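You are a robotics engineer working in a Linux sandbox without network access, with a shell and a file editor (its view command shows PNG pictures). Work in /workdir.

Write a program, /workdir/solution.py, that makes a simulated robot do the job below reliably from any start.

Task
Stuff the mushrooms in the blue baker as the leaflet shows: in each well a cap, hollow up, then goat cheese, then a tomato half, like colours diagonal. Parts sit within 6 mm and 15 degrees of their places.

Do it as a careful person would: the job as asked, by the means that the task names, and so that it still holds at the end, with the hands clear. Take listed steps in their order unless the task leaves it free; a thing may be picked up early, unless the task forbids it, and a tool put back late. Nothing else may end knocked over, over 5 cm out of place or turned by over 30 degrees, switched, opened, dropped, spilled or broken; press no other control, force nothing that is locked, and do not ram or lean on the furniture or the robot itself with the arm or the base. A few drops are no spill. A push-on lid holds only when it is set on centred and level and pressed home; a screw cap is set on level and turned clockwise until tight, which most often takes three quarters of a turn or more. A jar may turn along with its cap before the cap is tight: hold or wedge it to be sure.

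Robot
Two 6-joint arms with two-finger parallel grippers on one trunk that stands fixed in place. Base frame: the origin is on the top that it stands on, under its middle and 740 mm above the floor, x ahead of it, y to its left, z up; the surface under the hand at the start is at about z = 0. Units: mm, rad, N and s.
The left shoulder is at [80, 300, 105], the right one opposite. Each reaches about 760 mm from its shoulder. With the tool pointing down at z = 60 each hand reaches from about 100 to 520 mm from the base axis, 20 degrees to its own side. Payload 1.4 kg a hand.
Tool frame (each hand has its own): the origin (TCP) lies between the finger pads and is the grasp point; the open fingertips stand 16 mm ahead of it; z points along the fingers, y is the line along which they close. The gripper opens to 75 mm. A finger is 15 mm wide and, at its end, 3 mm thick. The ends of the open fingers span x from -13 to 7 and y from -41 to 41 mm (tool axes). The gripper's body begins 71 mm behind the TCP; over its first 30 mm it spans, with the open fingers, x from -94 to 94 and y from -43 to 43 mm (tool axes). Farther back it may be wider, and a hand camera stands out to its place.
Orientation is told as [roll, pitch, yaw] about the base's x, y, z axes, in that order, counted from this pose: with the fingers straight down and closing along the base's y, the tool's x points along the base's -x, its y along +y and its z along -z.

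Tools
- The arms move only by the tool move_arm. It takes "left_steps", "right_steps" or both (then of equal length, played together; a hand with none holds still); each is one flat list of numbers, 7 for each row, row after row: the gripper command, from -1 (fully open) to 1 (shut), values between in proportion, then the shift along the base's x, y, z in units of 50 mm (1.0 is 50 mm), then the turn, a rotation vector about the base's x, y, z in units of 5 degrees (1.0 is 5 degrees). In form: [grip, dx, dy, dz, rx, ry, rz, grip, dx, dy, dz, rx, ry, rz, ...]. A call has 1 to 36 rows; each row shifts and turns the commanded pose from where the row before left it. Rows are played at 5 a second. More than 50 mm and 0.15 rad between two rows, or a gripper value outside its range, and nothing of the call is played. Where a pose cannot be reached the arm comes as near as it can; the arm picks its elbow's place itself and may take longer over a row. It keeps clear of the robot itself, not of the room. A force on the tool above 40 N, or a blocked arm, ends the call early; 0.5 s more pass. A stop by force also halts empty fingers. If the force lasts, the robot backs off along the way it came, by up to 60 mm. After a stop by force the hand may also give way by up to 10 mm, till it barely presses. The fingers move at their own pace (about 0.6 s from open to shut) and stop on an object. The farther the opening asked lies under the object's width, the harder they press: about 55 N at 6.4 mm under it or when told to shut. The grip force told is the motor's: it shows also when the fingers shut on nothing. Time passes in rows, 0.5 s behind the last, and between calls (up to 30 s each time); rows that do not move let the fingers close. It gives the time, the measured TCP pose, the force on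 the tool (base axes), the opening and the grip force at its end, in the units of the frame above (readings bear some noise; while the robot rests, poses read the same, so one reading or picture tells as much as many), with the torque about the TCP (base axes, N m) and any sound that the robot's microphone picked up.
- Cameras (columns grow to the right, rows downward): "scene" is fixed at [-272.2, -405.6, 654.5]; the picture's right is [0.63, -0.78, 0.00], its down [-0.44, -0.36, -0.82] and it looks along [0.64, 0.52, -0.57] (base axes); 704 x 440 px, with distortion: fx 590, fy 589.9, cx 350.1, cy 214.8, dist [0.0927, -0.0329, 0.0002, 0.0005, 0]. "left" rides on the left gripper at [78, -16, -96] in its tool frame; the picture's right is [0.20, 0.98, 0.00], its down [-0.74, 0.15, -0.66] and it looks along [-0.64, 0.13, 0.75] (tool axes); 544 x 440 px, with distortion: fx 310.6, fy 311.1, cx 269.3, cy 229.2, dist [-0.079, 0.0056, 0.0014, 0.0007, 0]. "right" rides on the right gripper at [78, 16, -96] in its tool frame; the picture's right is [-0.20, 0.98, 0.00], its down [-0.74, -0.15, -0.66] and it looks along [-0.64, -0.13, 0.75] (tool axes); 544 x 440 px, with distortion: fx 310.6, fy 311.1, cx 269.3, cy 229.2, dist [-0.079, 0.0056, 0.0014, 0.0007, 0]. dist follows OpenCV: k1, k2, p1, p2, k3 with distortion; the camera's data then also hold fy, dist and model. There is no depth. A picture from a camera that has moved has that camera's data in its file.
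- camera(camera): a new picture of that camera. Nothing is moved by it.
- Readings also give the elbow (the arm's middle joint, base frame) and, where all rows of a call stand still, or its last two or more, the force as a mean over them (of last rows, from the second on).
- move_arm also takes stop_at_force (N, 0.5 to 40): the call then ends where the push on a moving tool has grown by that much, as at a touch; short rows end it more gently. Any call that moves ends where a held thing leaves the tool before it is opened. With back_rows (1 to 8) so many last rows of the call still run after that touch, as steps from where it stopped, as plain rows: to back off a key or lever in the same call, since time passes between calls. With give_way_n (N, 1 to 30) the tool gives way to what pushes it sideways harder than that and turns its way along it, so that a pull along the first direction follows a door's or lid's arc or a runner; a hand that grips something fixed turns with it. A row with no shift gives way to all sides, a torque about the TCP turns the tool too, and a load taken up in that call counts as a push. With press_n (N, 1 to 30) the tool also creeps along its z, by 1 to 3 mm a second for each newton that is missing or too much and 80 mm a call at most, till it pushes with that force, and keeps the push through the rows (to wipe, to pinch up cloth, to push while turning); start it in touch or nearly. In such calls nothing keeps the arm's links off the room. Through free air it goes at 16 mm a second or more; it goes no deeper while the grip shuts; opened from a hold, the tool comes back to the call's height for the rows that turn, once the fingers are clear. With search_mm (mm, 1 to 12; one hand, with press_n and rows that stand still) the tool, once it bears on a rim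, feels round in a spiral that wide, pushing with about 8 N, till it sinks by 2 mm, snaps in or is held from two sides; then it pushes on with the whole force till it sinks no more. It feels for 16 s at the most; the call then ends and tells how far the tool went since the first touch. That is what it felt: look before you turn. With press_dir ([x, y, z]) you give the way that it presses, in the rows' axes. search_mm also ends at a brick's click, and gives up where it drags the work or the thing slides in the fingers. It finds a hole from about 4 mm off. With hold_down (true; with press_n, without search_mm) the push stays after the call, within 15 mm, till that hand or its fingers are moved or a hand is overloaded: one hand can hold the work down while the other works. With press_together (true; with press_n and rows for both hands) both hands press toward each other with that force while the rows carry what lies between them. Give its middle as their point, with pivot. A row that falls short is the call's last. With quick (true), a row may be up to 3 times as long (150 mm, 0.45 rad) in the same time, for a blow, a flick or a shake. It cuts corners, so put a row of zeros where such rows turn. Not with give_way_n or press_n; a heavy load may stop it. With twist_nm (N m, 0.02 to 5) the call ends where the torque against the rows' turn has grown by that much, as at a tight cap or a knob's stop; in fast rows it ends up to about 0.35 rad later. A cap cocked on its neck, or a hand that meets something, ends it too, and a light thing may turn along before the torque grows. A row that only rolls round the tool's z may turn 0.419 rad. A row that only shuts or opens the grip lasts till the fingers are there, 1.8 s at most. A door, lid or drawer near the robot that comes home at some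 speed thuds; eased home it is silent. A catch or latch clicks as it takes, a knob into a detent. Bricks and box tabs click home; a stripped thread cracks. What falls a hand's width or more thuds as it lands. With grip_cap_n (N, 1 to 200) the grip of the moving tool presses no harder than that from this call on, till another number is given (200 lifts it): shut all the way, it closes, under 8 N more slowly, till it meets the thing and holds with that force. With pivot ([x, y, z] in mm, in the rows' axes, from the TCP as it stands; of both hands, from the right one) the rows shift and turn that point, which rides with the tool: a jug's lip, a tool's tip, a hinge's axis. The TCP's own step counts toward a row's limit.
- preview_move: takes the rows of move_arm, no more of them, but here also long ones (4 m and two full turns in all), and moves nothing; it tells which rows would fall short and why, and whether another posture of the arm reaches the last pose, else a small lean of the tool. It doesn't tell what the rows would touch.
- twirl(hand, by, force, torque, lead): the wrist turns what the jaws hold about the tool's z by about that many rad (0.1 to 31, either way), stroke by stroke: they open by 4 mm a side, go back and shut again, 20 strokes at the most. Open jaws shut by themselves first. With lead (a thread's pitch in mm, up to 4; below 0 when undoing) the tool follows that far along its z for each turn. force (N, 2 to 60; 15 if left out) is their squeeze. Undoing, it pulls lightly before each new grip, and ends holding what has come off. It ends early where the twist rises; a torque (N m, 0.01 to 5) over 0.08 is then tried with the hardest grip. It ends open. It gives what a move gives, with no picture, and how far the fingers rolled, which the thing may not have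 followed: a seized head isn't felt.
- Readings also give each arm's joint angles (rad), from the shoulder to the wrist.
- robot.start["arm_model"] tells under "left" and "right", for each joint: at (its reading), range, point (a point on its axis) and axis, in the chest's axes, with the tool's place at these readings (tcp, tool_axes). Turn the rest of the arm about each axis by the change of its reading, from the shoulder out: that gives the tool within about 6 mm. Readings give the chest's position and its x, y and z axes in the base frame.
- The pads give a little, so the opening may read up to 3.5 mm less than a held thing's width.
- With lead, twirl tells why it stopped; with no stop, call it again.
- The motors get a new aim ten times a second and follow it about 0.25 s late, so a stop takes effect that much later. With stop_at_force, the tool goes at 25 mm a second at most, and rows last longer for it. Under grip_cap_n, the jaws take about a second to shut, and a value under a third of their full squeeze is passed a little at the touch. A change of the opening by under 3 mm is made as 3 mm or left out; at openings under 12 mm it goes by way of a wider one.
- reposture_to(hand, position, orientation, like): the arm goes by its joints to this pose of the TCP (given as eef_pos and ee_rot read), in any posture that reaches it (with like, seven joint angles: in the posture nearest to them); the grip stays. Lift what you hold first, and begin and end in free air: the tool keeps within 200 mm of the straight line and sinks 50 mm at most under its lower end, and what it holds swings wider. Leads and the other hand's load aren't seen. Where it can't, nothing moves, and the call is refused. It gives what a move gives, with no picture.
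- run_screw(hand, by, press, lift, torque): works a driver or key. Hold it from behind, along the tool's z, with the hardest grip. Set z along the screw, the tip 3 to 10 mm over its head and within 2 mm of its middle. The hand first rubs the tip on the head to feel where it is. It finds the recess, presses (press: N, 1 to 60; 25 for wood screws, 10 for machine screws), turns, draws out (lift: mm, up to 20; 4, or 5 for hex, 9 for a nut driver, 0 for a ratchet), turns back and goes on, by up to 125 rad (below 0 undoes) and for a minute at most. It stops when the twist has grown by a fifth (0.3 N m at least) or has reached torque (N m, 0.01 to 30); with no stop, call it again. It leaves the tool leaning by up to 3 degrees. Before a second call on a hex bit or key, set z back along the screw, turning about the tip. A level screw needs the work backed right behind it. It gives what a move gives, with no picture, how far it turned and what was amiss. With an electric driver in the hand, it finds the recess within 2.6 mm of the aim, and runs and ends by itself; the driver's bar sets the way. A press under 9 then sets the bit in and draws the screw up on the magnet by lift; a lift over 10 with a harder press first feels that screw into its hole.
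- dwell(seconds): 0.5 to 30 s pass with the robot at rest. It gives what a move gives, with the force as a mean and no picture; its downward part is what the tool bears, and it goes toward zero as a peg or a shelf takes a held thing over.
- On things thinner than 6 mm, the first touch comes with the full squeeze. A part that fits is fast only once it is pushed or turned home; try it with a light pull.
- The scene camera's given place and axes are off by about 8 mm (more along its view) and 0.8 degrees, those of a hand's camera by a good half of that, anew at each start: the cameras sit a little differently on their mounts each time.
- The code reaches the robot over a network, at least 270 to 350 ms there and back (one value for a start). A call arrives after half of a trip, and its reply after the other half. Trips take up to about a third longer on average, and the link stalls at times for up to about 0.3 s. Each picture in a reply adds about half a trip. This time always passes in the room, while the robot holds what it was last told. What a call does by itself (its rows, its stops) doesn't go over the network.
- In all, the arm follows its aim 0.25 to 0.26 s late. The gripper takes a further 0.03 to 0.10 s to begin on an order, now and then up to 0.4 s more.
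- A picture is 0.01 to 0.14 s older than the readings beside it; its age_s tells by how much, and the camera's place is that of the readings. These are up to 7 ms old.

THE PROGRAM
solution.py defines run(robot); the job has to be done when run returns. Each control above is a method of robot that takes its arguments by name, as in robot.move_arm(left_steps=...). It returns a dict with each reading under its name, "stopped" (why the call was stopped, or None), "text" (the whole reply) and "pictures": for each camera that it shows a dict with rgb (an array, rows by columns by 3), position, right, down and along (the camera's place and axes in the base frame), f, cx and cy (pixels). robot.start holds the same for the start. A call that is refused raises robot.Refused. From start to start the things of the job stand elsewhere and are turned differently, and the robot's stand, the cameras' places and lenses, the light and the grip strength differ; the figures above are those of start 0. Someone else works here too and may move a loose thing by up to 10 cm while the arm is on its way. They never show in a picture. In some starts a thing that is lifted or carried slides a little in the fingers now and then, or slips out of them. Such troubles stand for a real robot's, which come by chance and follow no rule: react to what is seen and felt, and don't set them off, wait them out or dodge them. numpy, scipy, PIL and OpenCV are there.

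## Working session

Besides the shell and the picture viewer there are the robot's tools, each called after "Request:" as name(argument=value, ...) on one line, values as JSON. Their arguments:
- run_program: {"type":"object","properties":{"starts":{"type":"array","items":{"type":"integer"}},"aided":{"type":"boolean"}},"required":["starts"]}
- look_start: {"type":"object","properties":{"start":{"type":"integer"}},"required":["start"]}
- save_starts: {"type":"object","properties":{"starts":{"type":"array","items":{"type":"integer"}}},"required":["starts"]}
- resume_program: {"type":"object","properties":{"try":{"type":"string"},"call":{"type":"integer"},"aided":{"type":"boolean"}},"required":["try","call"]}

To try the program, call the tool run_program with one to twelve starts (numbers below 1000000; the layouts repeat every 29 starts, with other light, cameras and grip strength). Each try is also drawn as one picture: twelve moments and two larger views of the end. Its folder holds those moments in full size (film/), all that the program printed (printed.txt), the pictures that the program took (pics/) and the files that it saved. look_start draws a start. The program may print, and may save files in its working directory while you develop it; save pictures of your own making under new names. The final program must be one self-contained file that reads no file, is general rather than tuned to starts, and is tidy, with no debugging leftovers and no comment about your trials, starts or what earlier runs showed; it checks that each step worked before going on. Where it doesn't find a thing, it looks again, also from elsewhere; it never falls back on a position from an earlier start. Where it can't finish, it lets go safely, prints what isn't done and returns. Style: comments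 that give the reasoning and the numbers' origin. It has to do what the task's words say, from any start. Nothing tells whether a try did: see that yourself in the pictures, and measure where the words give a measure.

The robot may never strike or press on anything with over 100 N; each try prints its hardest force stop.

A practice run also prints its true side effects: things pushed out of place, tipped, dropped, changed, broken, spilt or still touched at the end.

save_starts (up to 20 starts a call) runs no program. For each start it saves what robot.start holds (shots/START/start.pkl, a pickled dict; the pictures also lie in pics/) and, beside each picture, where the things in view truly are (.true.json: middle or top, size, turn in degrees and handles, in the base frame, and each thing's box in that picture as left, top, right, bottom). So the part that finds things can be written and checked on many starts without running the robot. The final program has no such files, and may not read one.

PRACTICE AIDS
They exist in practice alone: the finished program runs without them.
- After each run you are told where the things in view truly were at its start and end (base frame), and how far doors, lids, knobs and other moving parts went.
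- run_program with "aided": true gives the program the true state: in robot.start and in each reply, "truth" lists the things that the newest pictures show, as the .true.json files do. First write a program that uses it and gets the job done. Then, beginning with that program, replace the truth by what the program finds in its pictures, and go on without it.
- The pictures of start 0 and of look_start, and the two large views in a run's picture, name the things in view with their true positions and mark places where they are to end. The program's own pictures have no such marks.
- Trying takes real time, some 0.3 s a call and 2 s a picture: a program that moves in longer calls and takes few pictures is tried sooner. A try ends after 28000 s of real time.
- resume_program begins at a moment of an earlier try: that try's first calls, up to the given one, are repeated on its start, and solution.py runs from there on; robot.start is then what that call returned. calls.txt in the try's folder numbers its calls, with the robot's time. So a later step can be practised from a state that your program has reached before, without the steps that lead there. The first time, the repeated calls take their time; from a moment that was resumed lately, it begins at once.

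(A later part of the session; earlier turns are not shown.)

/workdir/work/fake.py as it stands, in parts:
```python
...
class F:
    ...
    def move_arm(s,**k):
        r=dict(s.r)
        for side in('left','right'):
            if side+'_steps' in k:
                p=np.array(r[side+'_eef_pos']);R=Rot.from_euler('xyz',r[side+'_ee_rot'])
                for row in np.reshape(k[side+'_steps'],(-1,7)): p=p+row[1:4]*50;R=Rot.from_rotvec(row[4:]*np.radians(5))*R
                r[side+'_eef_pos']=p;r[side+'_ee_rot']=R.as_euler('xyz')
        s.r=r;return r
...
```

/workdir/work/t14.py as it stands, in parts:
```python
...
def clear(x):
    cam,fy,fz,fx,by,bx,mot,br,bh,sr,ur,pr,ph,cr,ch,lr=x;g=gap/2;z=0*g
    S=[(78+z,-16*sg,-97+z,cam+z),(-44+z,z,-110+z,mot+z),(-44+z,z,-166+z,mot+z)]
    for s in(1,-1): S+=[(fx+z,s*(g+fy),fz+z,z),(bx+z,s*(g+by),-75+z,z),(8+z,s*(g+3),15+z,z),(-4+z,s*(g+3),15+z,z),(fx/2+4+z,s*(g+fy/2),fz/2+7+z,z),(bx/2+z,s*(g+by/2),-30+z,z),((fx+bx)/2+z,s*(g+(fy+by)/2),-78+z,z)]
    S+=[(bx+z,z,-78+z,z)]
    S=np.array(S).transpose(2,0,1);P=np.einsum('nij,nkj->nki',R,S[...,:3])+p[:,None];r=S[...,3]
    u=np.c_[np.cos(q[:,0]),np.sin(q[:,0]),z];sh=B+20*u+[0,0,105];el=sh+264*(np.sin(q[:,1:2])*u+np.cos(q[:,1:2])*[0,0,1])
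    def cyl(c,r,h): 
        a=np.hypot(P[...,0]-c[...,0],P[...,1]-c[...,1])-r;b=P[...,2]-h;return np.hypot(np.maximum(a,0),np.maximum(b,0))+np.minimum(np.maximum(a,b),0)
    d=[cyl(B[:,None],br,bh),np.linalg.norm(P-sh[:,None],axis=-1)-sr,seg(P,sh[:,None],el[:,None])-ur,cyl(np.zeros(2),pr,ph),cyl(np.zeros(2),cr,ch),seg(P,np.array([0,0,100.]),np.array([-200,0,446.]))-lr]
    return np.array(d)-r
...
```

```bash
mkdir -p /workdir/src && cd /workdir/src && cat > 10_geometry.py <<'EOF'
# ---------------------------------------------------------------- geometry
# Poses are 4 x 4 matrices, and most helpers also take whole arrays of them.

def turn(axis, angle):
    """The turn by an angle about the x, y or z axis (0, 1 or 2)."""
    angle = np.asarray(angle, float)
    i, j = (axis + 1) % 3, (axis + 2) % 3
    pose = np.tile(np.eye(4), angle.shape + (1, 1))
    pose[..., i, i] = pose[..., j, j] = np.cos(angle)
    pose[..., j, i], pose[..., i, j] = np.sin(angle), -np.sin(angle)
    return pose


def shift(vector):
    vector = np.asarray(vector, float)
    pose = np.tile(np.eye(4), vector.shape[:-1] + (1, 1))
    pose[..., :3, 3] = vector
    return pose


def nudge(six):
    """The pose made of a shift and a rotation vector."""
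    pose = shift(six[:3])
    pose[:3, :3] = cv2.Rodrigues(np.array(six[3:], float))[0]
    return pose


def carry(pose, points):
    """Points given in a pose's own axes, in the axes round it."""
    return points @ np.swapaxes(pose[..., :3, :3], -1, -2) + pose[..., None, :3, 3]


def unit(vectors):
    return vectors / np.maximum(norm(vectors, axis=-1, keepdims=True), 1e-9)


def circle(count):
    """Unit vectors evenly round the z axis."""
    angle = np.arange(count) * 2 * np.pi / count
    return np.stack([np.cos(angle), np.sin(angle), 0 * angle], -1)


def lean(pose):
    """The angle between a pose's z axis and the plumb line, in degrees."""
    return np.degrees(np.arccos(np.clip(abs(pose[..., 2, 2]), 0, 1)))


def apart(a, b):
    """The distance between two poses as seen from above."""
    return norm(a[..., :2, 3] - b[..., :2, 3], axis=-1)


def to_segment(points, a, b):
    """The distance of points from the line between a and b."""
    along = np.clip(((points - a) * (b - a)).sum(-1) / ((b - a) ** 2).sum(-1), 0, 1)
    return norm(points - a - along[..., None] * (b - a), axis=-1)


def refine(misfit, x, spread, noise, rounds=4):
    """Least squares that ignores outliers, for unknowns expected within `spread` of zero.

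    Misfits well over `noise` lose their say (Cauchy weights). Neighbouring edge
    points share their errors, so each counts as a fifth of a measurement.
    """
    spread = np.asarray(spread, float)
    for _ in range(rounds):
        now = misfit(x)
        slope = np.stack([(misfit(x + 1e-3 * step) - now) / 1e-3 for step in np.diag(spread)])
        weighted = slope * 0.2 / (noise ** 2 + now ** 2)
        x = x - spread * np.linalg.solve(weighted @ slope.T + np.eye(len(x)),
                                         weighted @ now + x / spread)
    return x


EOF
cat > 20_view.py <<'EOF'
# ---------------------------------------------------------------- pictures

# A finger's outline as its hand's camera sees it (tool axes, y from the pad's face):
# down the back edge, across the tip and up the outer front edge, which has a kink.
FINGER_OUTLINE = np.array([[-42.6, 0.6, -31.9], [-4.2, -1.1, 12.3], [7.3, -0.8, 13.8],
                           [8.1, 1.8, 13.9], [8.7, 6.3, -13.7], [7.1, 37.3, -84.6]])
BODY_ROW = 335      # the gripper's body fills the picture from about here down


def finger_outline(gap, side):
    return (FINGER_OUTLINE + [0, gap / 2, 0]) * [1, side, 1]


def told_pose(picture):
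    """Where the robot believes the camera to be."""
    pose = shift(picture["position"])
    axes = np.transpose([picture["right"], picture["down"], picture["along"]])
    pose[:3, :3] = Rotation.from_matrix(axes).as_matrix()
    return pose


class View:
    """A picture of a hand's camera, with the arm's posture when it was taken."""

    def __init__(self, arm, picture):
        self.arm, self.rgb, self.gap = arm, picture["rgb"], arm.gap
        self.focal = np.array([picture["f"], picture["fy"]])
        self.centre = np.array([picture["cx"], picture["cy"]])
        self.dist = np.array(picture["dist"], float)
        # The arm settles a little after its last reading, so the posture is
        # taken from the picture's own data.
        self.joints = arm.inverse(told_pose(picture) @ inv(arm.told_mount))

    @property
    def tool(self):
        return self.arm.true_pose(self.joints)

    @property
    def camera(self):
        return self.tool @ self.arm.mount()

    @property
    def logs(self):
        """Log colours, in which a shadow is a mere offset; the 8 calms the grain in the dark."""
        return np.log(cv2.GaussianBlur(self.rgb.astype(np.float32), (0, 0), 0.8) + 8)

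    def project(self, points, camera=None):
        """Pixels of points; what lies far outside the lens's field stays outside the picture."""
        camera = self.camera if camera is None else camera
        local = (points - camera[:3, 3]) @ camera[:3, :3]
        xy = local[..., :2] / np.maximum(local[..., 2:], 0.4 * norm(local, axis=-1, keepdims=True))
        k1, k2, p1, p2, k3 = self.dist
        r2 = (xy ** 2).sum(-1, keepdims=True)
        bent = xy * (1 + r2 * (k1 + r2 * (k2 + r2 * k3)) + 2 * xy @ [[p2], [p1]]) + r2 * [p2, p1]
        return bent * self.focal + self.centre

    def clear(self, things=()):
        """1 where the picture shows the room, 0 where the hand or these point sets hide it."""
        mask = np.ones(self.rgb.shape[:2], np.uint8)
        for side in (-1, 1):
            pixels = self.project(finger_outline(self.gap, side), self.arm.mount())
            down = [[pixels[-1, 0], len(mask)], [pixels[0, 0], len(mask)]]
            cv2.fillPoly(mask, [np.vstack([pixels, down]).round().astype(np.int32)], 0)
        mask[BODY_ROW:] = 0
        for points in things:
            cv2.fillConvexPoly(mask, cv2.convexHull(self.project(points).astype(np.int32)), 0)
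        return cv2.erode(mask, np.ones((5, 5)))

    def from_above(self, image, xs, ys, z):
        """An image laid out on the level z (rows along x), and where that is in sight."""
        x, y = np.meshgrid(xs, ys, indexing="ij")
        pixels = self.project(np.stack([x, y, np.full(x.shape, z)], -1))
        return sample(image, pixels), sample(self.clear(), pixels) > 0

    def across(self, points, tangents, camera=None):
        """Pixels of edge points, and the picture's directions square to the edge."""
        pixels = self.project(points, camera)
        along = unit(self.project(points + 0.1 * tangents, camera) - pixels)
        return pixels, along[:, ::-1] * [-1, 1]


def sample(image, pixels):
    """An image's values at a 2D array of pixels; zero outside it."""
    return cv2.remap(image, np.ascontiguousarray(pixels, np.float32), None, cv2.INTER_LINEAR)


def scan_lines(pixels, normals, reach):
    """Short lines of pixels across an edge, in half-pixel steps, and these steps."""
    steps = np.arange(-reach - 1, reach + 1.1, 0.5)
    return pixels[:, None] + normals[:, None] * steps[:, None], steps


def peaks(values, steps):
    """For each row: at which step it peaks (by a parabola through the best three), and how high."""
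    best = values[:, 1:-1].argmax(1) + 1
    before, top, after = (values[np.arange(len(best)), best + k] for k in (-1, 0, 1))
    fine = (before - after) / np.minimum(before - 2 * top + after, -1e-9)
    return steps[best] + 0.25 * np.clip(fine, -2, 2), top


def rise(values):
    """The slope along scan lines, per pixel."""
    return cv2.GaussianBlur(np.gradient(values, 0.5, axis=1), (5, 1), 1)


class Edges:
    """Points of a model, each with the place and direction of the edge found for it."""

    def __init__(self, view, points, pixels, normals):
        self.view, self.points, self.pixels, self.normals = view, points, pixels, normals

    def misfit(self, pose, camera):
        seen = self.view.project(carry(pose, self.points), camera)
        return ((seen - self.pixels) * self.normals).sum(1)


EOF
cat > 30_arm.py <<'EOF'
# ---------------------------------------------------------------- the arms

# The arm's build, from robot.start["arm_model"]. Its joints are: swivel, shoulder,
# elbow, wrist pitch (these three in one upright plane), wrist swing and roll.
SHOULDER_OUT, SHOULDER_UP = 20.0, 105.0
UPPER_ARM, FOREARM, FOREARM_BEND, WRIST_LINK = 264.0, 252.24, 0.2402, 74.0
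WRIST_TO_TCP = np.array([44.0, 0.0, 166.3])
# The swivel is kept from facing backward, and the elbow 0.2 rad short of straight.
JOINTS_LOW = np.array([-2.0, -1.536, 0.44, -1.536, -1.536, -2.059])
JOINTS_HIGH = np.array([2.0, 2.059, 3.054, 1.536, 1.536, 2.059])
TOOL_DOWN = np.diag([-1.0, 1.0, -1.0, 1.0])
FULL_OPENING = 75.0

# What makes the readings wrong, and by about how much: the six joints' zeros, a
# shift of the whole arm, and the camera's shift and turn on its mount.
ERROR_SPREAD = np.array([0.01, 0.01, 0.01, 0.04, 0.04, 0.045] + [7.0] * 3 + [4.5] * 3 + [0.008] * 3)


class Setback(Exception):
    """A step did not work out; the job looks at the table and tries again."""


class Arm:
    """One arm. Joint angles are as read; poses are true ones, as far as `error` is known."""

    def __init__(self, robot, side):
        self.robot, self.side, self.reading = robot, side, robot.start
        self.sign = 1 if side == "left" else -1
        self.foot = np.array([60.0, 300.0 * self.sign, 0.0])
        self.told_mount = inv(self.read_pose) @ told_pose(robot.start["pictures"][side])
        self.error = np.zeros(len(ERROR_SPREAD))
        self.opening = FULL_OPENING     # as ordered
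        self.load = None                # the part in the fingers, with its pose in tool axes

    @property
    def read_pose(self):
        pose = shift(self.reading[self.side + "_eef_pos"])
        pose[:3, :3] = Rotation.from_euler("xyz", self.reading[self.side + "_ee_rot"]).as_matrix()
        return pose @ TOOL_DOWN

    @property
    def gap(self):
        return self.reading[self.side + "_finger_gap"]

    @property
    def joints(self):
        return self.inverse(self.read_pose)

    @property
    def pose(self):
        return self.true_pose(self.joints)

    def links(self, joints):
        """The poses of the shoulder, the elbow, the wrist's pitch and swing joints and the tool."""
        swivel, lift, bend, pitch, swing, roll = np.moveaxis(joints, -1, 0)
        shoulder = shift(self.foot) @ turn(2, swivel) @ shift([SHOULDER_OUT, 0, SHOULDER_UP])
        elbow = shoulder @ turn(1, lift) @ shift([0, 0, UPPER_ARM])
        wrist = elbow @ turn(1, bend - FOREARM_BEND) @ shift([0, 0, FOREARM])
        hand = wrist @ turn(1, pitch + FOREARM_BEND - np.pi) @ shift([0, 0, -WRIST_LINK])
        tool = hand @ turn(0, swing) @ turn(2, roll) @ TOOL_DOWN @ shift(WRIST_TO_TCP)
        return shoulder, elbow, wrist, hand, tool

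    def inverse(self, pose):
        """The joint angles for a pose; beyond the arm's reach the elbow comes out straight."""
        x, y, z = np.moveaxis((pose @ shift(-WRIST_TO_TCP))[..., :3, 3] - self.foot, -1, 0)
        swivel = np.arctan2(y, x)
        m = turn(2, -swivel) @ pose @ TOOL_DOWN
        pitch = np.arctan2(m[..., 0, 2], m[..., 2, 2])
        swing = -np.arcsin(np.clip(m[..., 1, 2], -1, 1))
        roll = np.arctan2(m[..., 1, 0], m[..., 1, 1])
        out = np.hypot(x, y) + WRIST_LINK * np.sin(pitch) - SHOULDER_OUT
        up = z + WRIST_LINK * np.cos(pitch) - SHOULDER_UP
        cosine = (out ** 2 + up ** 2 - UPPER_ARM ** 2 - FOREARM ** 2) / (2 * UPPER_ARM * FOREARM)
        bend = np.arccos(np.clip(cosine, -1, 1))
        lift = np.arctan2(out, up) - np.arctan2(FOREARM * np.sin(bend),
                                                UPPER_ARM + FOREARM * np.cos(bend))
        bend = bend + FOREARM_BEND
        return np.stack([swivel, lift, bend, pitch + np.pi - lift - bend, swing, roll], -1)

    def true_pose(self, joints, error=None):
        error = self.error if error is None else error
        return shift(error[6:9]) @ self.links(joints + error[:6])[-1]

    def joints_for(self, pose):
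        return self.inverse(shift(-self.error[6:9]) @ pose) - self.error[:6]

    def mount(self, error=None):
        """The camera's true pose in tool axes."""
        error = self.error if error is None else error
        return shift(error[9:12]) @ self.told_mount @ nudge([0, 0, 0, *error[12:]])

    def joint_room(self, joints):
        """How far the nearest joint is from its end, by the reading or in truth."""
        both = np.stack([joints, joints + self.error[:6]])
        return np.minimum(both - JOINTS_LOW, JOINTS_HIGH - both).min((0, -1))

    def rows(self, path):
        """Rows that lead from the measured pose through these joint angles.

        Counting from the measured pose makes each call take out the lag left by the last.
        """
        poses = np.concatenate([[self.read_pose], self.links(np.array(path))[-1]])
        turns = Rotation.from_matrix((poses[1:] @ inv(poses[:-1]))[:, :3, :3]).as_rotvec()
        grip = np.full(len(turns), 1 - 2 * self.opening / FULL_OPENING)
        return np.c_[grip, np.diff(poses[:, :3, 3], axis=0) / 50, turns / np.radians(5)]

    def play(self, rows, **options):
        for first in range(0, len(rows), 36):
            steps = {self.side + "_steps": rows[first:first + 36].ravel().tolist()}
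            self.reading = self.robot.move_arm(**steps, **options)
            if self.reading["stopped"]:
                return False
        return True

    def follow(self, path, stride=40.0, **options):
        """Play a densely sampled path in rows of `stride` mm at most (and 0.13 of 0.15 rad)."""
        path = np.vstack([self.joints, path])
        rows = self.rows(path[1:])
        size = np.maximum(norm(rows[:, 1:4], axis=1) * 50 / stride,
                          norm(rows[:, 4:], axis=1) * np.radians(5) / 0.13)
        done = np.r_[0, np.cumsum(size)]
        marks = np.linspace(0, done[-1], int(done[-1]) + 2)[1:]
        path = np.stack([np.interp(marks, done, angles) for angles in path.T], -1)
        return self.play(self.rows(path), **options)

    def slide(self, goal, stride=15.0, **options):
        """Go a short way in a straight line."""
        start = self.pose
        twist = Rotation.from_matrix((inv(start) @ goal)[:3, :3]).as_rotvec()
        poses = [shift(t * (goal - start)[:3, 3]) @ start @ nudge([0, 0, 0, *(t * twist)])
                 for t in np.linspace(0, 1, 13)[1:]]
        return self.follow(self.joints_for(np.array(poses)), stride, **options)

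    def settle(self, goal, within):
        """Friction leaves the tool a few mm off; a few small steps more take that out."""
        for _ in range(5):
            if norm((goal - self.pose)[:3, 3]) < within:
                break
            self.slide(goal)

    def is_allowed(self, path):
        """Whether the robot's own guard against self-collision lets this path through."""
        steps = {self.side + "_steps": self.rows(path).ravel().tolist()}
        return self.side + " hand would fall short" not in self.robot.preview_move(**steps)

    def set_opening(self, opening, **options):
        self.opening = opening
        self.play(self.rows([self.joints]), **options)

    def look(self):
        return View(self, self.robot.camera(camera=self.side)["pictures"][self.side])


EOF
cat > 40_baker.py <<'EOF'
# ---------------------------------------------------------------- the baker as a ruler

# The baker's measures, from edges fitted in close pictures. Its origin is under its
# middle, with x along the handles. Its outline is |x|^4.8 + |y|^4.8 = 88^4.8.
BAKER_HALF, BAKER_POWER, BAKER_TOP = 88.0, 4.8, 15.0
HANDLE_END, HANDLE_HALF = 106.0, 30.0
WELLS = 42.0 * np.array([[1, 1, 0], [-1, -1, 0], [1, -1, 0], [-1, 1, 0]])
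WELL_RIM, WELL_FLOOR = (31.3, 13.6), (29.0, 7.3)      # radius and height
RIM, FLOOR, TOP, FOOT = range(4)


def on_baker(x, y, grown=0.0):
    """Which points, in the baker's axes, lie over its body or handles."""
    body = abs(x) ** BAKER_POWER + abs(y) ** BAKER_POWER < (BAKER_HALF + grown) ** BAKER_POWER
    return body | (abs(x) < HANDLE_END + grown) & (abs(y) < HANDLE_HALF + grown)


def baker_edge_points():
    """Points on the baker's edges, their outward directions and which edge each is on."""
    edges = [(well + circle(40) * radius + [0, 0, z], circle(40), kind) for well in WELLS
             for kind, (radius, z) in ((RIM, WELL_RIM), (FLOOR, WELL_FLOOR))]
    side = circle(140) / (abs(circle(140)) ** BAKER_POWER).sum(1, keepdims=True) ** (1 / BAKER_POWER)
    side = side[abs(side[:, 1]) * BAKER_HALF > HANDLE_HALF + 4]
    outward = unit(np.sign(side) * abs(side) ** (BAKER_POWER - 1))
    edges += [(side * BAKER_HALF + [0, 0, z], outward, kind)
              for kind, z in ((TOP, BAKER_TOP), (FOOT, -1.4))]
    return (np.vstack([points for points, _, _ in edges]), np.vstack([out for _, out, _ in edges]),
            np.concatenate([np.full(len(points), kind) for points, _, kind in edges]))


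BAKER_EDGES = baker_edge_points()


def spot_baker(view):
    """The baker's rough pose: where its shape holds the most blue against the least round it."""
    step = 4.0
    xs, ys = np.arange(0, 720, step), np.arange(-320, 680, step)
    logs, seen = view.from_above(view.logs, xs, ys, BAKER_TOP)
    # Green over red tells the baker from the slate, which is bluish too. The wood
    # that fills most of the view sets the zero, whatever the light's colour.
    blue = logs[..., 1] - logs[..., 0]
    if not seen.any():
        return None
    blue = (np.clip((blue - np.percentile(blue[seen], 25) - 0.28) / 0.15, -1, 1) * seen)
    x, y = np.meshgrid(*[np.arange(-32, 33) * step] * 2, indexing="ij")
    best = (0.3, None)      # a baker in full sight scores nearly 1
    for yaw in np.radians(np.arange(-90, 90, 7.5)):
        u, v = x * np.cos(yaw) + y * np.sin(yaw), y * np.cos(yaw) - x * np.sin(yaw)
        shape = 2.0 * on_baker(u, v) - on_baker(u, v, 16)
        score = cv2.filter2D(blue, -1, shape / abs(shape).sum(), borderType=cv2.BORDER_CONSTANT)
        i, j = np.unravel_index(score.argmax(), score.shape)
        if score[i, j] > best[0]:
            best = (score[i, j], shift([xs[i], ys[j], 0]) @ turn(2, yaw))
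    return best[1]


def fit_baker(view, guess, spread, reaches, hiding=()):
    """Fit the baker's edges. Gives its pose and the edges, or None where too few agree."""
    points, outward, kind = BAKER_EDGES
    logs, clear, camera = view.logs, view.clear(hiding), view.camera
    bright, blue = logs.mean(2), logs[..., 2] - logs[..., 0]
    x = np.zeros(6)
    for reach in reaches:
        pose = guess @ nudge(x)
        placed, out = carry(pose, points), outward @ pose[:3, :3].T
        pixels, normals = view.across(placed, np.cross([0, 0, 1], out), camera)
        # A wall shows both its edges only from the side that it faces.
        facing = (unit(camera[:3, 3] - placed) * out).sum(1)
        shown = np.choose(kind, [facing < 0.15, facing < -0.15, facing < -0.05, facing > 0.15])
        lines, steps = scan_lines(pixels, normals, reach)
        shown &= sample(clear, lines).all(1)
        # A well's wall is darker than the top and the floor; outside, the blue ends.
        signal = np.choose(kind[:, None], [sample(bright, lines), -sample(bright, lines),
                                           -sample(blue, lines), -sample(blue, lines)])
        offset, strength = peaks(rise(signal), steps)
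        good = shown & (strength > 0.025)
        if good.sum() < 30:
            return None
        edges = Edges(view, points[good], (pixels + normals * offset[:, None])[good], normals[good])
        x = refine(lambda x: edges.misfit(guess @ nudge(x), camera), x, spread, max(0.5, reach / 5))
    agree = (abs(edges.misfit(guess @ nudge(x), camera)) < 1).sum()
    return (guess @ nudge(x), edges) if agree > max(30, 0.55 * shown.sum()) else None


def find_baker(view, hiding=()):
    """Find and fit the baker in a view whose camera may be off by some degrees."""
    guess = spot_baker(view)
    spread = [15, 15, 15, 0.06, 0.06, 0.06]
    return None if guess is None else fit_baker(view, guess, spread, (10, 8, 6, 4, 3, 2), hiding)


def find_fingers(views):
    """The open fingers' edges, which tell where the camera truly sits on the hand.

    In the mean of several views the room blurs away and the dark fingers stay sharp.
    """
    view, mount = views[0], views[0].arm.told_mount
    mean = np.mean([each.logs.mean(2) for each in views], 0)
    points, tangents = [], []
    for side in (-1, 1):
        corners = finger_outline(view.gap, side)
        for a, b, count in zip(corners, corners[1:], (14, 3, 2, 8, 14)):
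            for t in (np.arange(count) + 0.5) / count:
                points.append(a + t * (b - a))
                tangents.append(unit(a - b) * side)
    points, tangents = np.array(points[3:-3]), np.array(tangents[3:-3])
    # Try every shift of the camera up to three times its usual error, then close in.
    normals = view.across(points, tangents, mount)[1]
    shifts = np.stack(np.meshgrid(*[np.arange(-14.0, 15)] * 3), -1).reshape(-1, 3)
    pixels, soft = view.project(points - shifts[:, None], mount), cv2.GaussianBlur(mean, (0, 0), 1.2)
    contrast = sample(soft, pixels + normals) - sample(soft, pixels - normals)
    x = np.r_[np.zeros(9), shifts[np.clip(contrast, -0.04, 0.12).sum(1).argmax()], np.zeros(3)]
    for reach in (5, 3, 2):
        pixels, normals = view.across(points, tangents, view.arm.mount(x))
        lines, steps = scan_lines(pixels, normals, reach)
        offset, strength = peaks(rise(sample(np.exp(mean), lines)), steps)
        good = strength > 2     # grey levels a pixel
        edges = Edges(view, points[good], (pixels + normals * offset[:, None])[good], normals[good])
        x = refine(lambda x: edges.misfit(np.eye(4), view.arm.mount(x)), x, ERROR_SPREAD, 0.4)
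    view.arm.error[9:] = x[9:]
    return edges


def calibrate(fingers, sightings):
    """Find the arms' errors by making all sightings of the baker agree on one level pose.

    Gives that pose and each sighting's typical misfit in pixels.
    """
    arms, size = [edges.view.arm for edges in fingers], len(ERROR_SPREAD)
    first = sightings[0][0]
    start = shift([*first[:2, 3], 0]) @ turn(2, np.arctan2(first[1, 0], first[0, 0]))
    # The baker looks the same turned by half a turn.
    flips = [turn(2, 0 if pose[:2, 0] @ start[:2, 0] > 0 else np.pi) for pose, _ in sightings]

    def baker(x):
        return start @ nudge([x[0], x[1], 0, 0, 0, x[2]])

    def misfits(x):
        error = dict(zip(arms, x[3:].reshape(-1, size)))
        cameras = [edges.view.arm.true_pose(edges.view.joints, error[edges.view.arm])
                   @ edges.view.arm.mount(error[edges.view.arm]) for _, edges in sightings]
        # A sighting is also off as a whole by the joints' play, so it counts for less.
        return ([edges.misfit(baker(x) @ flip, camera) / 2
                 for (_, edges), flip, camera in zip(sightings, flips, cameras)]
                + [edges.misfit(np.eye(4), arm.mount(error[arm])) for edges, arm in zip(fingers, arms)])

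    x = np.concatenate([np.zeros(3)] + [arm.error for arm in arms])
    spread = np.r_[50, 50, 0.2, np.tile(ERROR_SPREAD, len(arms))]
    for noise in (8, 3, 1, 0.5):
        x = refine(lambda x: np.concatenate(misfits(x)), x, spread, noise, rounds=3)
    for arm, error in zip(arms, x[3:].reshape(-1, size)):
        arm.error = error
    return baker(x), np.array([2 * np.median(abs(each)) for each in misfits(x)[:len(sightings)]])


EOF
cat > 00_head.py <<'EOF'
"""Stuff four mushroom caps in the blue baker."""
import cv2
import numpy as np
from numpy.linalg import inv, norm
from scipy.spatial.transform import Rotation


EOF
cat > ../work/build.py <<'EOF'
import sys,glob
src=''.join(open(f).read() for f in sorted(glob.glob('/workdir/src/*.py')))
open('/workdir/work/lib.py','w').write(src)
if len(sys.argv)>1:
    extra=''.join(open('/workdir/work/'+f+'.py').read() for f in sys.argv[1:] if f!='final')
    open('/workdir/solution.py','w').write(src.rstrip()+'\n'+extra)
EOF
cd /workdir && python3 work/build.py && cat > work/t15.py <<'EOF'
import sys,pickle,time;sys.path.insert(0,'work')
from lib import *
np.set_printoptions(suppress=True,linewidth=200,precision=2)
class Rb: pass
for st in (1,2,19):
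    r=Rb();r.start=pickle.load(open(f'shots/{st}/start.pkl','rb'));A={s:Arm(r,s) for s in('left','right')}
    log=pickle.load(open(f'runs/006_start{st}/log.pkl','rb'));V=[]
    for e in log:
        a=A[e['side']];a.reading=e['read'];V.append(View(a,e['pic']))
    t=time.time();F=[find_fingers([v for v in V if v.arm is a and v.gap>70][:6]) for a in A.values()]
    print(st,[(len(f.points),np.median(abs(f.misfit(np.eye(4),f.view.arm.mount()))).round(2),f.view.arm.error[9:12]) for f in F],time.time()-t)
    t=time.time();S=[find_baker(v) for v in V];print([0 if s is None else len(s[1].points) for s in S],time.time()-t)
    S=[s for s in S if s]
    t=time.time();b,m=calibrate(F,S);print(b[:2,3],np.degrees(np.arctan2(b[1,0],b[0,0])),m.max(),np.median(m),time.time()-t,[t for t in log[0]['truth'] if 'baker' in t['name']][0]['centre'])
    E={s:a.error.copy() for s,a in A.items()};print(np.degrees(E['left'][:6]),E['left'][6:12])
    rng=np.random.default_rng(0)
    for n in(3,4,6):
        o=[]
        for k in range(4):
            sub=[s for a in A.values() for s in [[s for s in S if s[1].view.arm is a][i] for i in rng.permutation(8)[:n]]]
            for a in A.values(): a.error[:9]=0
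            b2,m=calibrate(F,sub)
            for s,a in A.items():
                P=shift([[x,y,10] for x,y in([(330,150),(120,100),(300,480),(450,0)] if s=='left' else [(330,0),(120,-100),(450,-200),(330,-250)])])@turn(2,-.5*a.sign)@TOOL_DOWN
                q=a.joints_for(P);Q=b2@inv(b)@a.true_pose(q,E[s]);o.append(np.r_[abs((Q-P)[:,:3,3]).max(0),lean(Q).max()])
        print(n,'left',np.mean(o[::2],0),'right',np.mean(o[1::2],0))
EOF
python3 work/t15.py
```

```text
1 [(69, np.float64(0.13), array([ 3.29, -1.95, -3.55])), (71, np.float64(0.18), array([-0.3 , -2.5 ,  2.49]))] 0.7028496265411377
[289, 266, 259, 238, 245, 262, 270, 287, 258, 252, 227, 227, 261, 247, 265, 255, 241, 243, 256, 232, 263, 272, 255, 250, 252, 254, 252, 252, 0, 266, 252, 196, 260, 259, 252, 234, 249, 269] 2.9093570709228516
[346.41 117.26] 4.465343030581928 1.8930277829689937 0.5885270416904522 2.332273006439209 [354.0, 116.0, 8.0]
[-0.1  -0.53  0.37  1.81  1.51 -0.55] [ 0.07 -1.38 -4.52  3.8  -2.33 -6.09]
3 left [12.1  11.68  5.76  0.5 ] right [3.49 3.45 2.44 0.65]
4 left [13.04 12.08  6.11  0.18] right [3.05 2.17 2.7  0.43]
6 left [12.97 11.51  6.58  0.14] right [3.56 2.55 3.13 0.25]
2 [(69, np.float64(0.15), array([ 3.53, -1.35,  1.39])), (70, np.float64(0.12), array([ 0.92,  0.1 , -1.65]))] 0.7687199115753174
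[255, 268, 240, 262, 260, 321, 266, 233, 250, 250, 244, 250, 234, 270, 252, 268, 233, 266, 235, 233, 252, 254, 258, 256, 259, 258, 259, 256, 269, 225, 269, 257, 264, 272, 241, 227, 230, 267] 3.086818218231201
[356.6   71.83] 0.8649885349191753 1.3845166265435498 0.6998041973068829 2.50874924659729 [354.0, 73.0, 8.0]
[-0.22 -0.09  0.45 -1.4   0.29 -2.13] [-0.03 -1.65 -0.98  4.04 -1.67 -1.37]
3 left [11.66 10.14  6.95  0.36] right [5.68 4.15 2.16 0.5 ]
4 left [11.73 10.01  5.72  0.33] right [6.05 5.35 2.04 0.59]
6 left [12.53 10.68  6.27  0.19] right [4.28 3.61 1.27 0.4 ]
19 [(68, np.float64(0.17), array([-4.58, -3.17,  2.7 ])), (71, np.float64(0.15), array([ 7.43,  0.82, -7.24]))] 0.7021152973175049
[256, 263, 268, 207, 258, 245, 267, 208, 252, 225, 241, 217, 234, 259, 192, 245, 247, 242, 258, 264, 246, 276, 244, 241, 245, 245, 245, 246, 269, 236, 0, 0, 241, 264, 0, 261, 245, 0] 3.0267252922058105
[308.85 105.02] -8.303605138680172 1.305380061098151 0.6114436642747861 2.2392587661743164 [309.0, 104.0, 8.0]
[ 0.27 -0.11  0.45 -1.55 -0.78  0.43] [-4.7   2.43 -1.19 -4.09 -3.9   0.48]Traceback (most recent call last):
  File "/workdir/work/t15.py", line 20, in <module>
    sub=[s for a in A.values() for s in [[s for s in S if s[1].view.arm is a][i] for i in rng.permutation(8)[:n]]]
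                                         ~~~~~~~~~~~~~~~~~~~~~~~~~~~~~~~~~~~~^^^
IndexError: list index out of range
```

```bash
cd /workdir && cat > work/t16.py <<'EOF'
import sys,pickle,time;sys.path.insert(0,'work')
from lib import *
import lib
np.set_printoptions(suppress=True,linewidth=220,precision=2)
class Rb: pass
DATA=[]
for st in (1,2,19):
    r=Rb();r.start=pickle.load(open(f'shots/{st}/start.pkl','rb'));A={s:Arm(r,s) for s in('left','right')}
    log=pickle.load(open(f'runs/006_start{st}/log.pkl','rb'));V=[]
    for e in log:
        a=A[e['side']];a.reading=e['read'];V.append(View(a,e['pic']))
    a=A['left'];F=find_fingers([v for v in V if v.arm is a and v.gap>70][:6])
    S=[find_baker(v) for v in V[:22]];S=[s for s in S if s]
    b=[t for t in log[0]['truth'] if 'baker' in t['name']][0]
    DATA.append((a,F,S,shift([*b['centre'][:2],0])@turn(2,np.radians(b['yaw']+90)),a.error.copy()))
def torque(a,q):
    def U(q):
        s,e,w,h,t=a.links(q);return 9.81e-3*(1.2*e[2,3]*.5+1.0*(e[2,3]+w[2,3])/2+0.5*(w[2,3]+h[2,3])/2+0.9*(t@[-35,0,-100,1])[2])
    return np.array([-(U(q+np.eye(6)[i]*1e-4)-U(q))/1e-4 for i in range(6)])
sd={'off':ERROR_SPREAD[:6],'shift':[7]*3,'tool':[4]*3,'sag':[.01]*6,'sign':[.01]*6,'back':[.005]*6,'gain':[.01]*6,'tilt':[.01]*2,'baker':[.4,.4,.006],'foc':[.01],'trot':[.02]*3}
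for use in ([],['tool'],['tool','sag'],['tool','sign'],['tool','gain'],['tool','tilt'],['tool','back'],['tool','foc'],['sag','back','sign'],['tool','sag','back','sign']):
  print('==',use);use=['off','shift','baker']+use
  for a,F,S,B,e0 in DATA:
    Q=np.array([s[1].view.joints for s in S]);TQ=np.array([torque(a,q) for q in Q]);D=np.sign(np.diff(Q,axis=0,prepend=Q[:1]));M=a.mount(e0)
    def un(x):
        v={n:np.zeros(len(k)) for n,k in sd.items()};i=0
        for n in use: v[n]=x[i:i+len(sd[n])];i+=len(sd[n])
        return v
    def f(x):
        v=un(x);T=nudge([*v['shift'],*v['tilt'],0])@a.links(Q+v['off']+v['sag']*TQ+v['sign']*np.tanh(TQ/.05)+v['back']*D+v['gain']*(Q-Q.mean(0)))[-1]@nudge([*v['tool'],*v['trot']])@M@nudge([0,0,0,*x[-3:]])
        b=B@nudge([*v['baker'][:2],0,0,0,v['baker'][2]]);o=[]
        for s,t in zip(S,T):
            w=s[1].view;f0=w.focal;w.focal=f0*(1+v['foc']);o.append(s[1].misfit(b@turn(2,0 if s[0][:2,0]@b[:2,0]>0 else np.pi),t)[::2]);w.focal=f0
        return np.concatenate(o)
    sp=np.concatenate([sd[n] for n in use]+[[.003]*3]);x=np.zeros(len(sp))
    for nz in(8,3,1): x=refine(f,x,sp,nz,3)
    v=un(x);print('  %.2f %.2f'%(np.median(abs(f(x))),np.percentile(abs(f(x)),90)),*[f"{n} {v[n] if n in('shift','tool') else v[n]*100}" for n in use if n!='baker'])
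EOF
python3 work/t16.py
```

```text
== []
  0.52 1.89 off [-0.4  -1.31  0.33  3.27  2.58 -1.76] shift [ 6.5  -0.96 -4.3 ]
  0.67 2.04 off [-0.46 -0.35  0.66 -2.48  0.5  -3.73] shift [-3.72  0.58  0.01]
  0.59 1.85 off [ 0.72 -0.69  0.98 -2.92 -1.28  1.16] shift [-6.31  1.45 -0.03]
== ['tool']
  0.50 1.56 off [-0.63 -0.86  0.77  2.99  2.61 -1.6 ] shift [ 8.3  -1.02 -3.83] tool [ 0.5  -0.75 -2.9 ]
  0.64 1.73 off [-0.3   0.07  0.8  -2.57  0.5  -4.36] shift [-3.07 -0.54 -0.11] tool [ 0.72 -0.95 -2.97]
  0.59 1.57 off [ 0.68 -0.46  0.99 -2.85 -1.35  0.63] shift [-5.21  0.98 -0.97] tool [-0.43 -1.48 -2.38]
== ['tool', 'sag']
  0.46 1.41 off [-0.72 -1.92  0.78  2.73  2.67 -1.43] shift [ 8.53 -0.96 -5.12] tool [-0.27 -1.07 -3.79] sag [ 0.    0.1   0.07  0.48 -0.36  0.15]
  0.56 1.62 off [-0.11 -1.44  0.89 -2.49  0.45 -4.64] shift [-2.56 -1.75 -3.62] tool [ 0.05 -0.72 -4.91] sag [ 0.    0.12  0.06  0.12 -0.85  0.2 ]
  0.56 1.54 off [ 0.66 -1.24  0.03 -2.83 -1.36  0.67] shift [-5.16  1.07 -1.77] tool [-0.93 -1.41 -2.35] sag [ 0.    0.09  0.2   0.29 -0.1   0.  ]
== ['tool', 'sign']
  0.45 1.34 off [-0.42 -0.32  0.27  2.7   2.67 -1.85] shift [ 6.63 -1.09 -3.15] tool [ 0.31 -1.08 -2.11] sign [ 0.   -0.32  0.27  0.23 -0.08  0.21]
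  0.61 1.66 off [-0.1   0.04  0.39 -2.74  0.47 -4.68] shift [-3.95 -0.76  0.69] tool [ 0.7  -1.06 -2.01] sign [0.   0.04 0.39 0.13 0.01 0.46]
  0.55 1.52 off [ 0.71 -0.26  0.62 -3.19 -1.35  0.61] shift [-5.53  1.07  0.72] tool [-0.45 -1.44 -1.1 ] sign [ 0.   -0.26  0.62  0.15  0.1   0.18]
== ['tool', 'gain']
  0.45 1.41 off [-0.72 -1.2   0.49  3.1   2.72 -1.44] shift [ 7.91 -0.49 -7.6 ] tool [-0.3  -1.26 -5.24] gain [-0.19  0.53  0.16 -0.17  0.67 -0.12]
  0.54 1.61 off [-0.12 -0.55  0.49 -2.09  0.5  -4.62] shift [-3.2  -1.24 -4.41] tool [ 0.22 -0.84 -4.8 ] gain [-0.1   0.99  0.37  0.07  0.52 -0.1 ]
  0.57 1.55 off [ 0.66 -0.59 -0.1  -1.91 -1.36  0.68] shift [-5.61  1.46 -4.16] tool [-0.78 -1.36 -2.49] gain [-0.31  0.28 -0.16 -0.71  0.01 -0.03]
== ['tool', 'tilt']
  0.44 1.39 off [-0.75  0.4   0.72  2.88  2.6  -1.26] shift [ 9.28 -1.1  -7.16] tool [-0.05 -0.68 -3.91] tilt [-0.12 -1.79]
  0.51 1.50 off [-0.41  1.62  0.57 -2.61  0.4  -3.96] shift [-2.11 -0.52 -4.29] tool [ 0.32 -0.38 -3.72] tilt [-0.09 -2.26]
  0.53 1.47 off [ 0.57  0.37  0.92 -2.94 -1.37  0.93] shift [-4.68  1.04 -4.23] tool [-0.76 -1.13 -2.85] tilt [ 0.12 -1.53]
== ['tool', 'back']
  0.48 1.47 off [-0.67 -0.65  0.25  3.19  2.56 -1.52] shift [ 7.65 -0.34 -4.2 ] tool [ 0.59 -1.36 -2.43] back [-0.09  0.    0.06 -0.02  0.   -0.03]
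  0.54 1.53 off [-0.32  0.18  0.42 -2.44  0.53 -4.29] shift [-3.79  0.02 -0.8 ] tool [ 0.3  -1.29 -2.64] back [-0.17 -0.    0.01 -0.01  0.04  0.  ]
  0.53 1.44 off [ 0.78 -0.2   0.47 -2.52 -1.45  0.56] shift [-5.25  1.03 -2.43] tool [-0.23 -1.25 -3.19] back [-0.2   0.03 -0.05 -0.09 -0.07 -0.1 ]
== ['tool', 'foc']
  0.50 1.57 off [-0.63 -0.85  0.83  2.95  2.62 -1.59] shift [ 8.37 -1.07 -3.72] tool [-0.02 -0.68 -2.09] foc [-0.44]
  0.64 1.71 off [-0.27  0.09  0.84 -2.61  0.49 -4.39] shift [-3.08 -0.63 -0.02] tool [ 0.4  -0.88 -2.48] foc [-0.31]
  0.59 1.59 off [ 0.69 -0.43  1.05 -2.91 -1.35  0.62] shift [-5.22  0.99 -0.77] tool [-0.9  -1.39 -1.64] foc [-0.41]
== ['sag', 'back', 'sign']
  0.43 1.37 off [-0.53 -0.67 -0.35  2.93  2.65 -1.22] shift [ 6.27 -0.55 -2.55] sag [ 0.    0.08  0.19  0.49  0.62 -0.02] back [-0.06 -0.07  0.    0.03  0.02 -0.07] sign [ 0.   -0.67 -0.35  0.22  0.02 -0.17]
  0.47 1.51 off [ 0.   -0.6  -0.23 -3.    0.5  -4.28] shift [-4.76 -0.77  1.67] sag [ 0.    0.13  0.3   0.77  0.53 -0.01] back [-0.16 -0.05  0.01  0.06  0.02  0.03] sign [ 0.   -0.6  -0.23  0.12  0.12 -0.12]
  0.50 1.41 off [ 0.52 -0.31  0.06 -3.07 -1.36  1.39] shift [-5.68  2.08  1.06] sag [ 0.    0.06  0.13  0.71  0.17 -0.02] back [-0.21 -0.04 -0.05 -0.04 -0.07 -0.06] sign [ 0.   -0.31  0.06  0.09  0.22 -0.14]
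== ['tool', 'sag', 'back', 'sign']
  0.40 1.33 off [-0.58 -0.73  0.01  2.8   2.68 -1.66] shift [ 7.16 -0.91 -4.31] tool [ 0.08 -1.47 -2.46] sag [ 0.    0.09  0.12  0.18 -0.21 -0.01] back [-0.09 -0.07  0.    0.01  0.01 -0.11] sign [ 0.   -0.73  0.01  0.2   0.02 -0.17]
  0.45 1.44 off [ 0.05 -0.6  -0.01 -2.74  0.5  -4.86] shift [-4.   -1.63 -1.29] tool [ 0.15 -1.2  -2.91] sag [ 0.    0.13  0.22  0.24 -0.73 -0.01] back [-0.16 -0.07  0.01  0.04 -0.01  0.01] sign [ 0.   -0.6  -0.01  0.1   0.15 -0.02]
  0.48 1.34 off [ 0.67 -0.55 -0.02 -2.67 -1.41  0.72] shift [-4.9   1.03 -2.67] tool [-0.68 -1.29 -3.01] sag [ 0.    0.09  0.18  0.15 -0.87 -0.02] back [-0.2  -0.01 -0.05 -0.05 -0.06 -0.03] sign [ 0.   -0.55 -0.02  0.04  0.24 -0.09]
```

```bash
cd /workdir/src && python3 - <<'EOF'
import re
s=open('30_arm.py').read()
s=s.replace('''# What makes the readings wrong, and by about how much: the six joints' zeros, a
# shift of the whole arm, and the camera's shift and turn on its mount.
ERROR_SPREAD = np.array([0.01, 0.01, 0.01, 0.04, 0.04, 0.045] + [7.0] * 3 + [4.5] * 3 + [0.008] * 3)
''','''# What makes the readings wrong, and by about how much: the six joints' zeros, shifts
# of the whole arm and of the hand on the wrist, and the camera's seat on the hand.
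ZEROS, ARM_SHIFT, HAND_SHIFT = slice(0, 6), slice(6, 9), slice(9, 12)
CAMERA_SHIFT, CAMERA_TURN = slice(12, 15), slice(15, 18)
ERROR_SPREAD = np.repeat([0.01, 0.04, 7.0, 2.5, 4.5, 0.008], 3)
''')
s=s.replace('''        return shift(error[6:9]) @ self.links(joints + error[:6])[-1]''','''        tool = self.links(joints + error[ZEROS])[-1]
        return shift(error[ARM_SHIFT]) @ tool @ shift(error[HAND_SHIFT])''')
s=s.replace('''        return self.inverse(shift(-self.error[6:9]) @ pose) - self.error[:6]''','''        tool = shift(-self.error[ARM_SHIFT]) @ pose @ shift(-self.error[HAND_SHIFT])
        return self.inverse(tool) - self.error[ZEROS]''')
s=s.replace("shift(error[9:12]) @ self.told_mount @ nudge([0, 0, 0, *error[12:]])","shift(error[CAMERA_SHIFT]) @ self.told_mount @ nudge([0, 0, 0, *error[CAMERA_TURN]])")
s=s.replace("joints + self.error[:6]","joints + self.error[ZEROS]")
open('30_arm.py','w').write(s)
s=open('40_baker.py').read()
s=s.replace("x = np.r_[np.zeros(9), shifts[np.clip(contrast, -0.04, 0.12).sum(1).argmax()], np.zeros(3)]","x = np.zeros(len(ERROR_SPREAD))\n    x[CAMERA_SHIFT] = shifts[np.clip(contrast, -0.04, 0.12).sum(1).argmax()]")
s=s.replace("view.arm.error[9:] = x[9:]","view.arm.error = x")
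open('40_baker.py','w').write(s)
EOF
cd /workdir; sed -i 's/^for use in .*/for use in ():/' work/t16.py; cat > work/t14b.py <<'EOF'
src=open('work/t14.py').read()
src=src.replace("cam,fy,fz,fx,by,bx,mot,br,bh,sr,ur,pr,ph,cr,ch,lr=x;","cam,fy,fz,fx,by,bx,mot,br,bh,sr,ur,pr,ph,cr,ch,lr=x;cam,fy,fz,fx,by,bx,mot=15,26,-85,10,28,-94,35;")
exec(src)
EOF
python3 work/t14b.py | head -4
```

```text
720 [('base', np.float64(0.5545454545454546)), ('pole', np.float64(0.6307692307692307))] 11
{'cam': 20.0, 'fy': 38.0, 'fz': -80.0, 'fx': 8.0, 'by': 38.0, 'bx': -95.0, 'mot': 33.0, 'base_r': 55.0, 'base_h': 60.0, 'sh_r': 51.0, 'up_r': 41.0, 'pole_r': 56.0, 'pole_h': 55.0, 'clamp_r': 45.0, 'clamp_h': 94.0, 'lean_r': 28.0} 164.63255788021388
wrong 0.06666666666666667 [-10. -10.  -9.  -8.  -8.  -7.  -7.  -6.  -6.  -6.  -5.  -5.  -3.  -2.  -2.  -2.  -1.  -0.  -0.  -0.  -0.  -0.  -0.   0.   1.   1.   1.   1.   1.   1.   1.   2.   2.   2.   2.   3.   3.   3.   3.
   4.   5.   5.   6.   9.  18.  25.  27.  31.]
```

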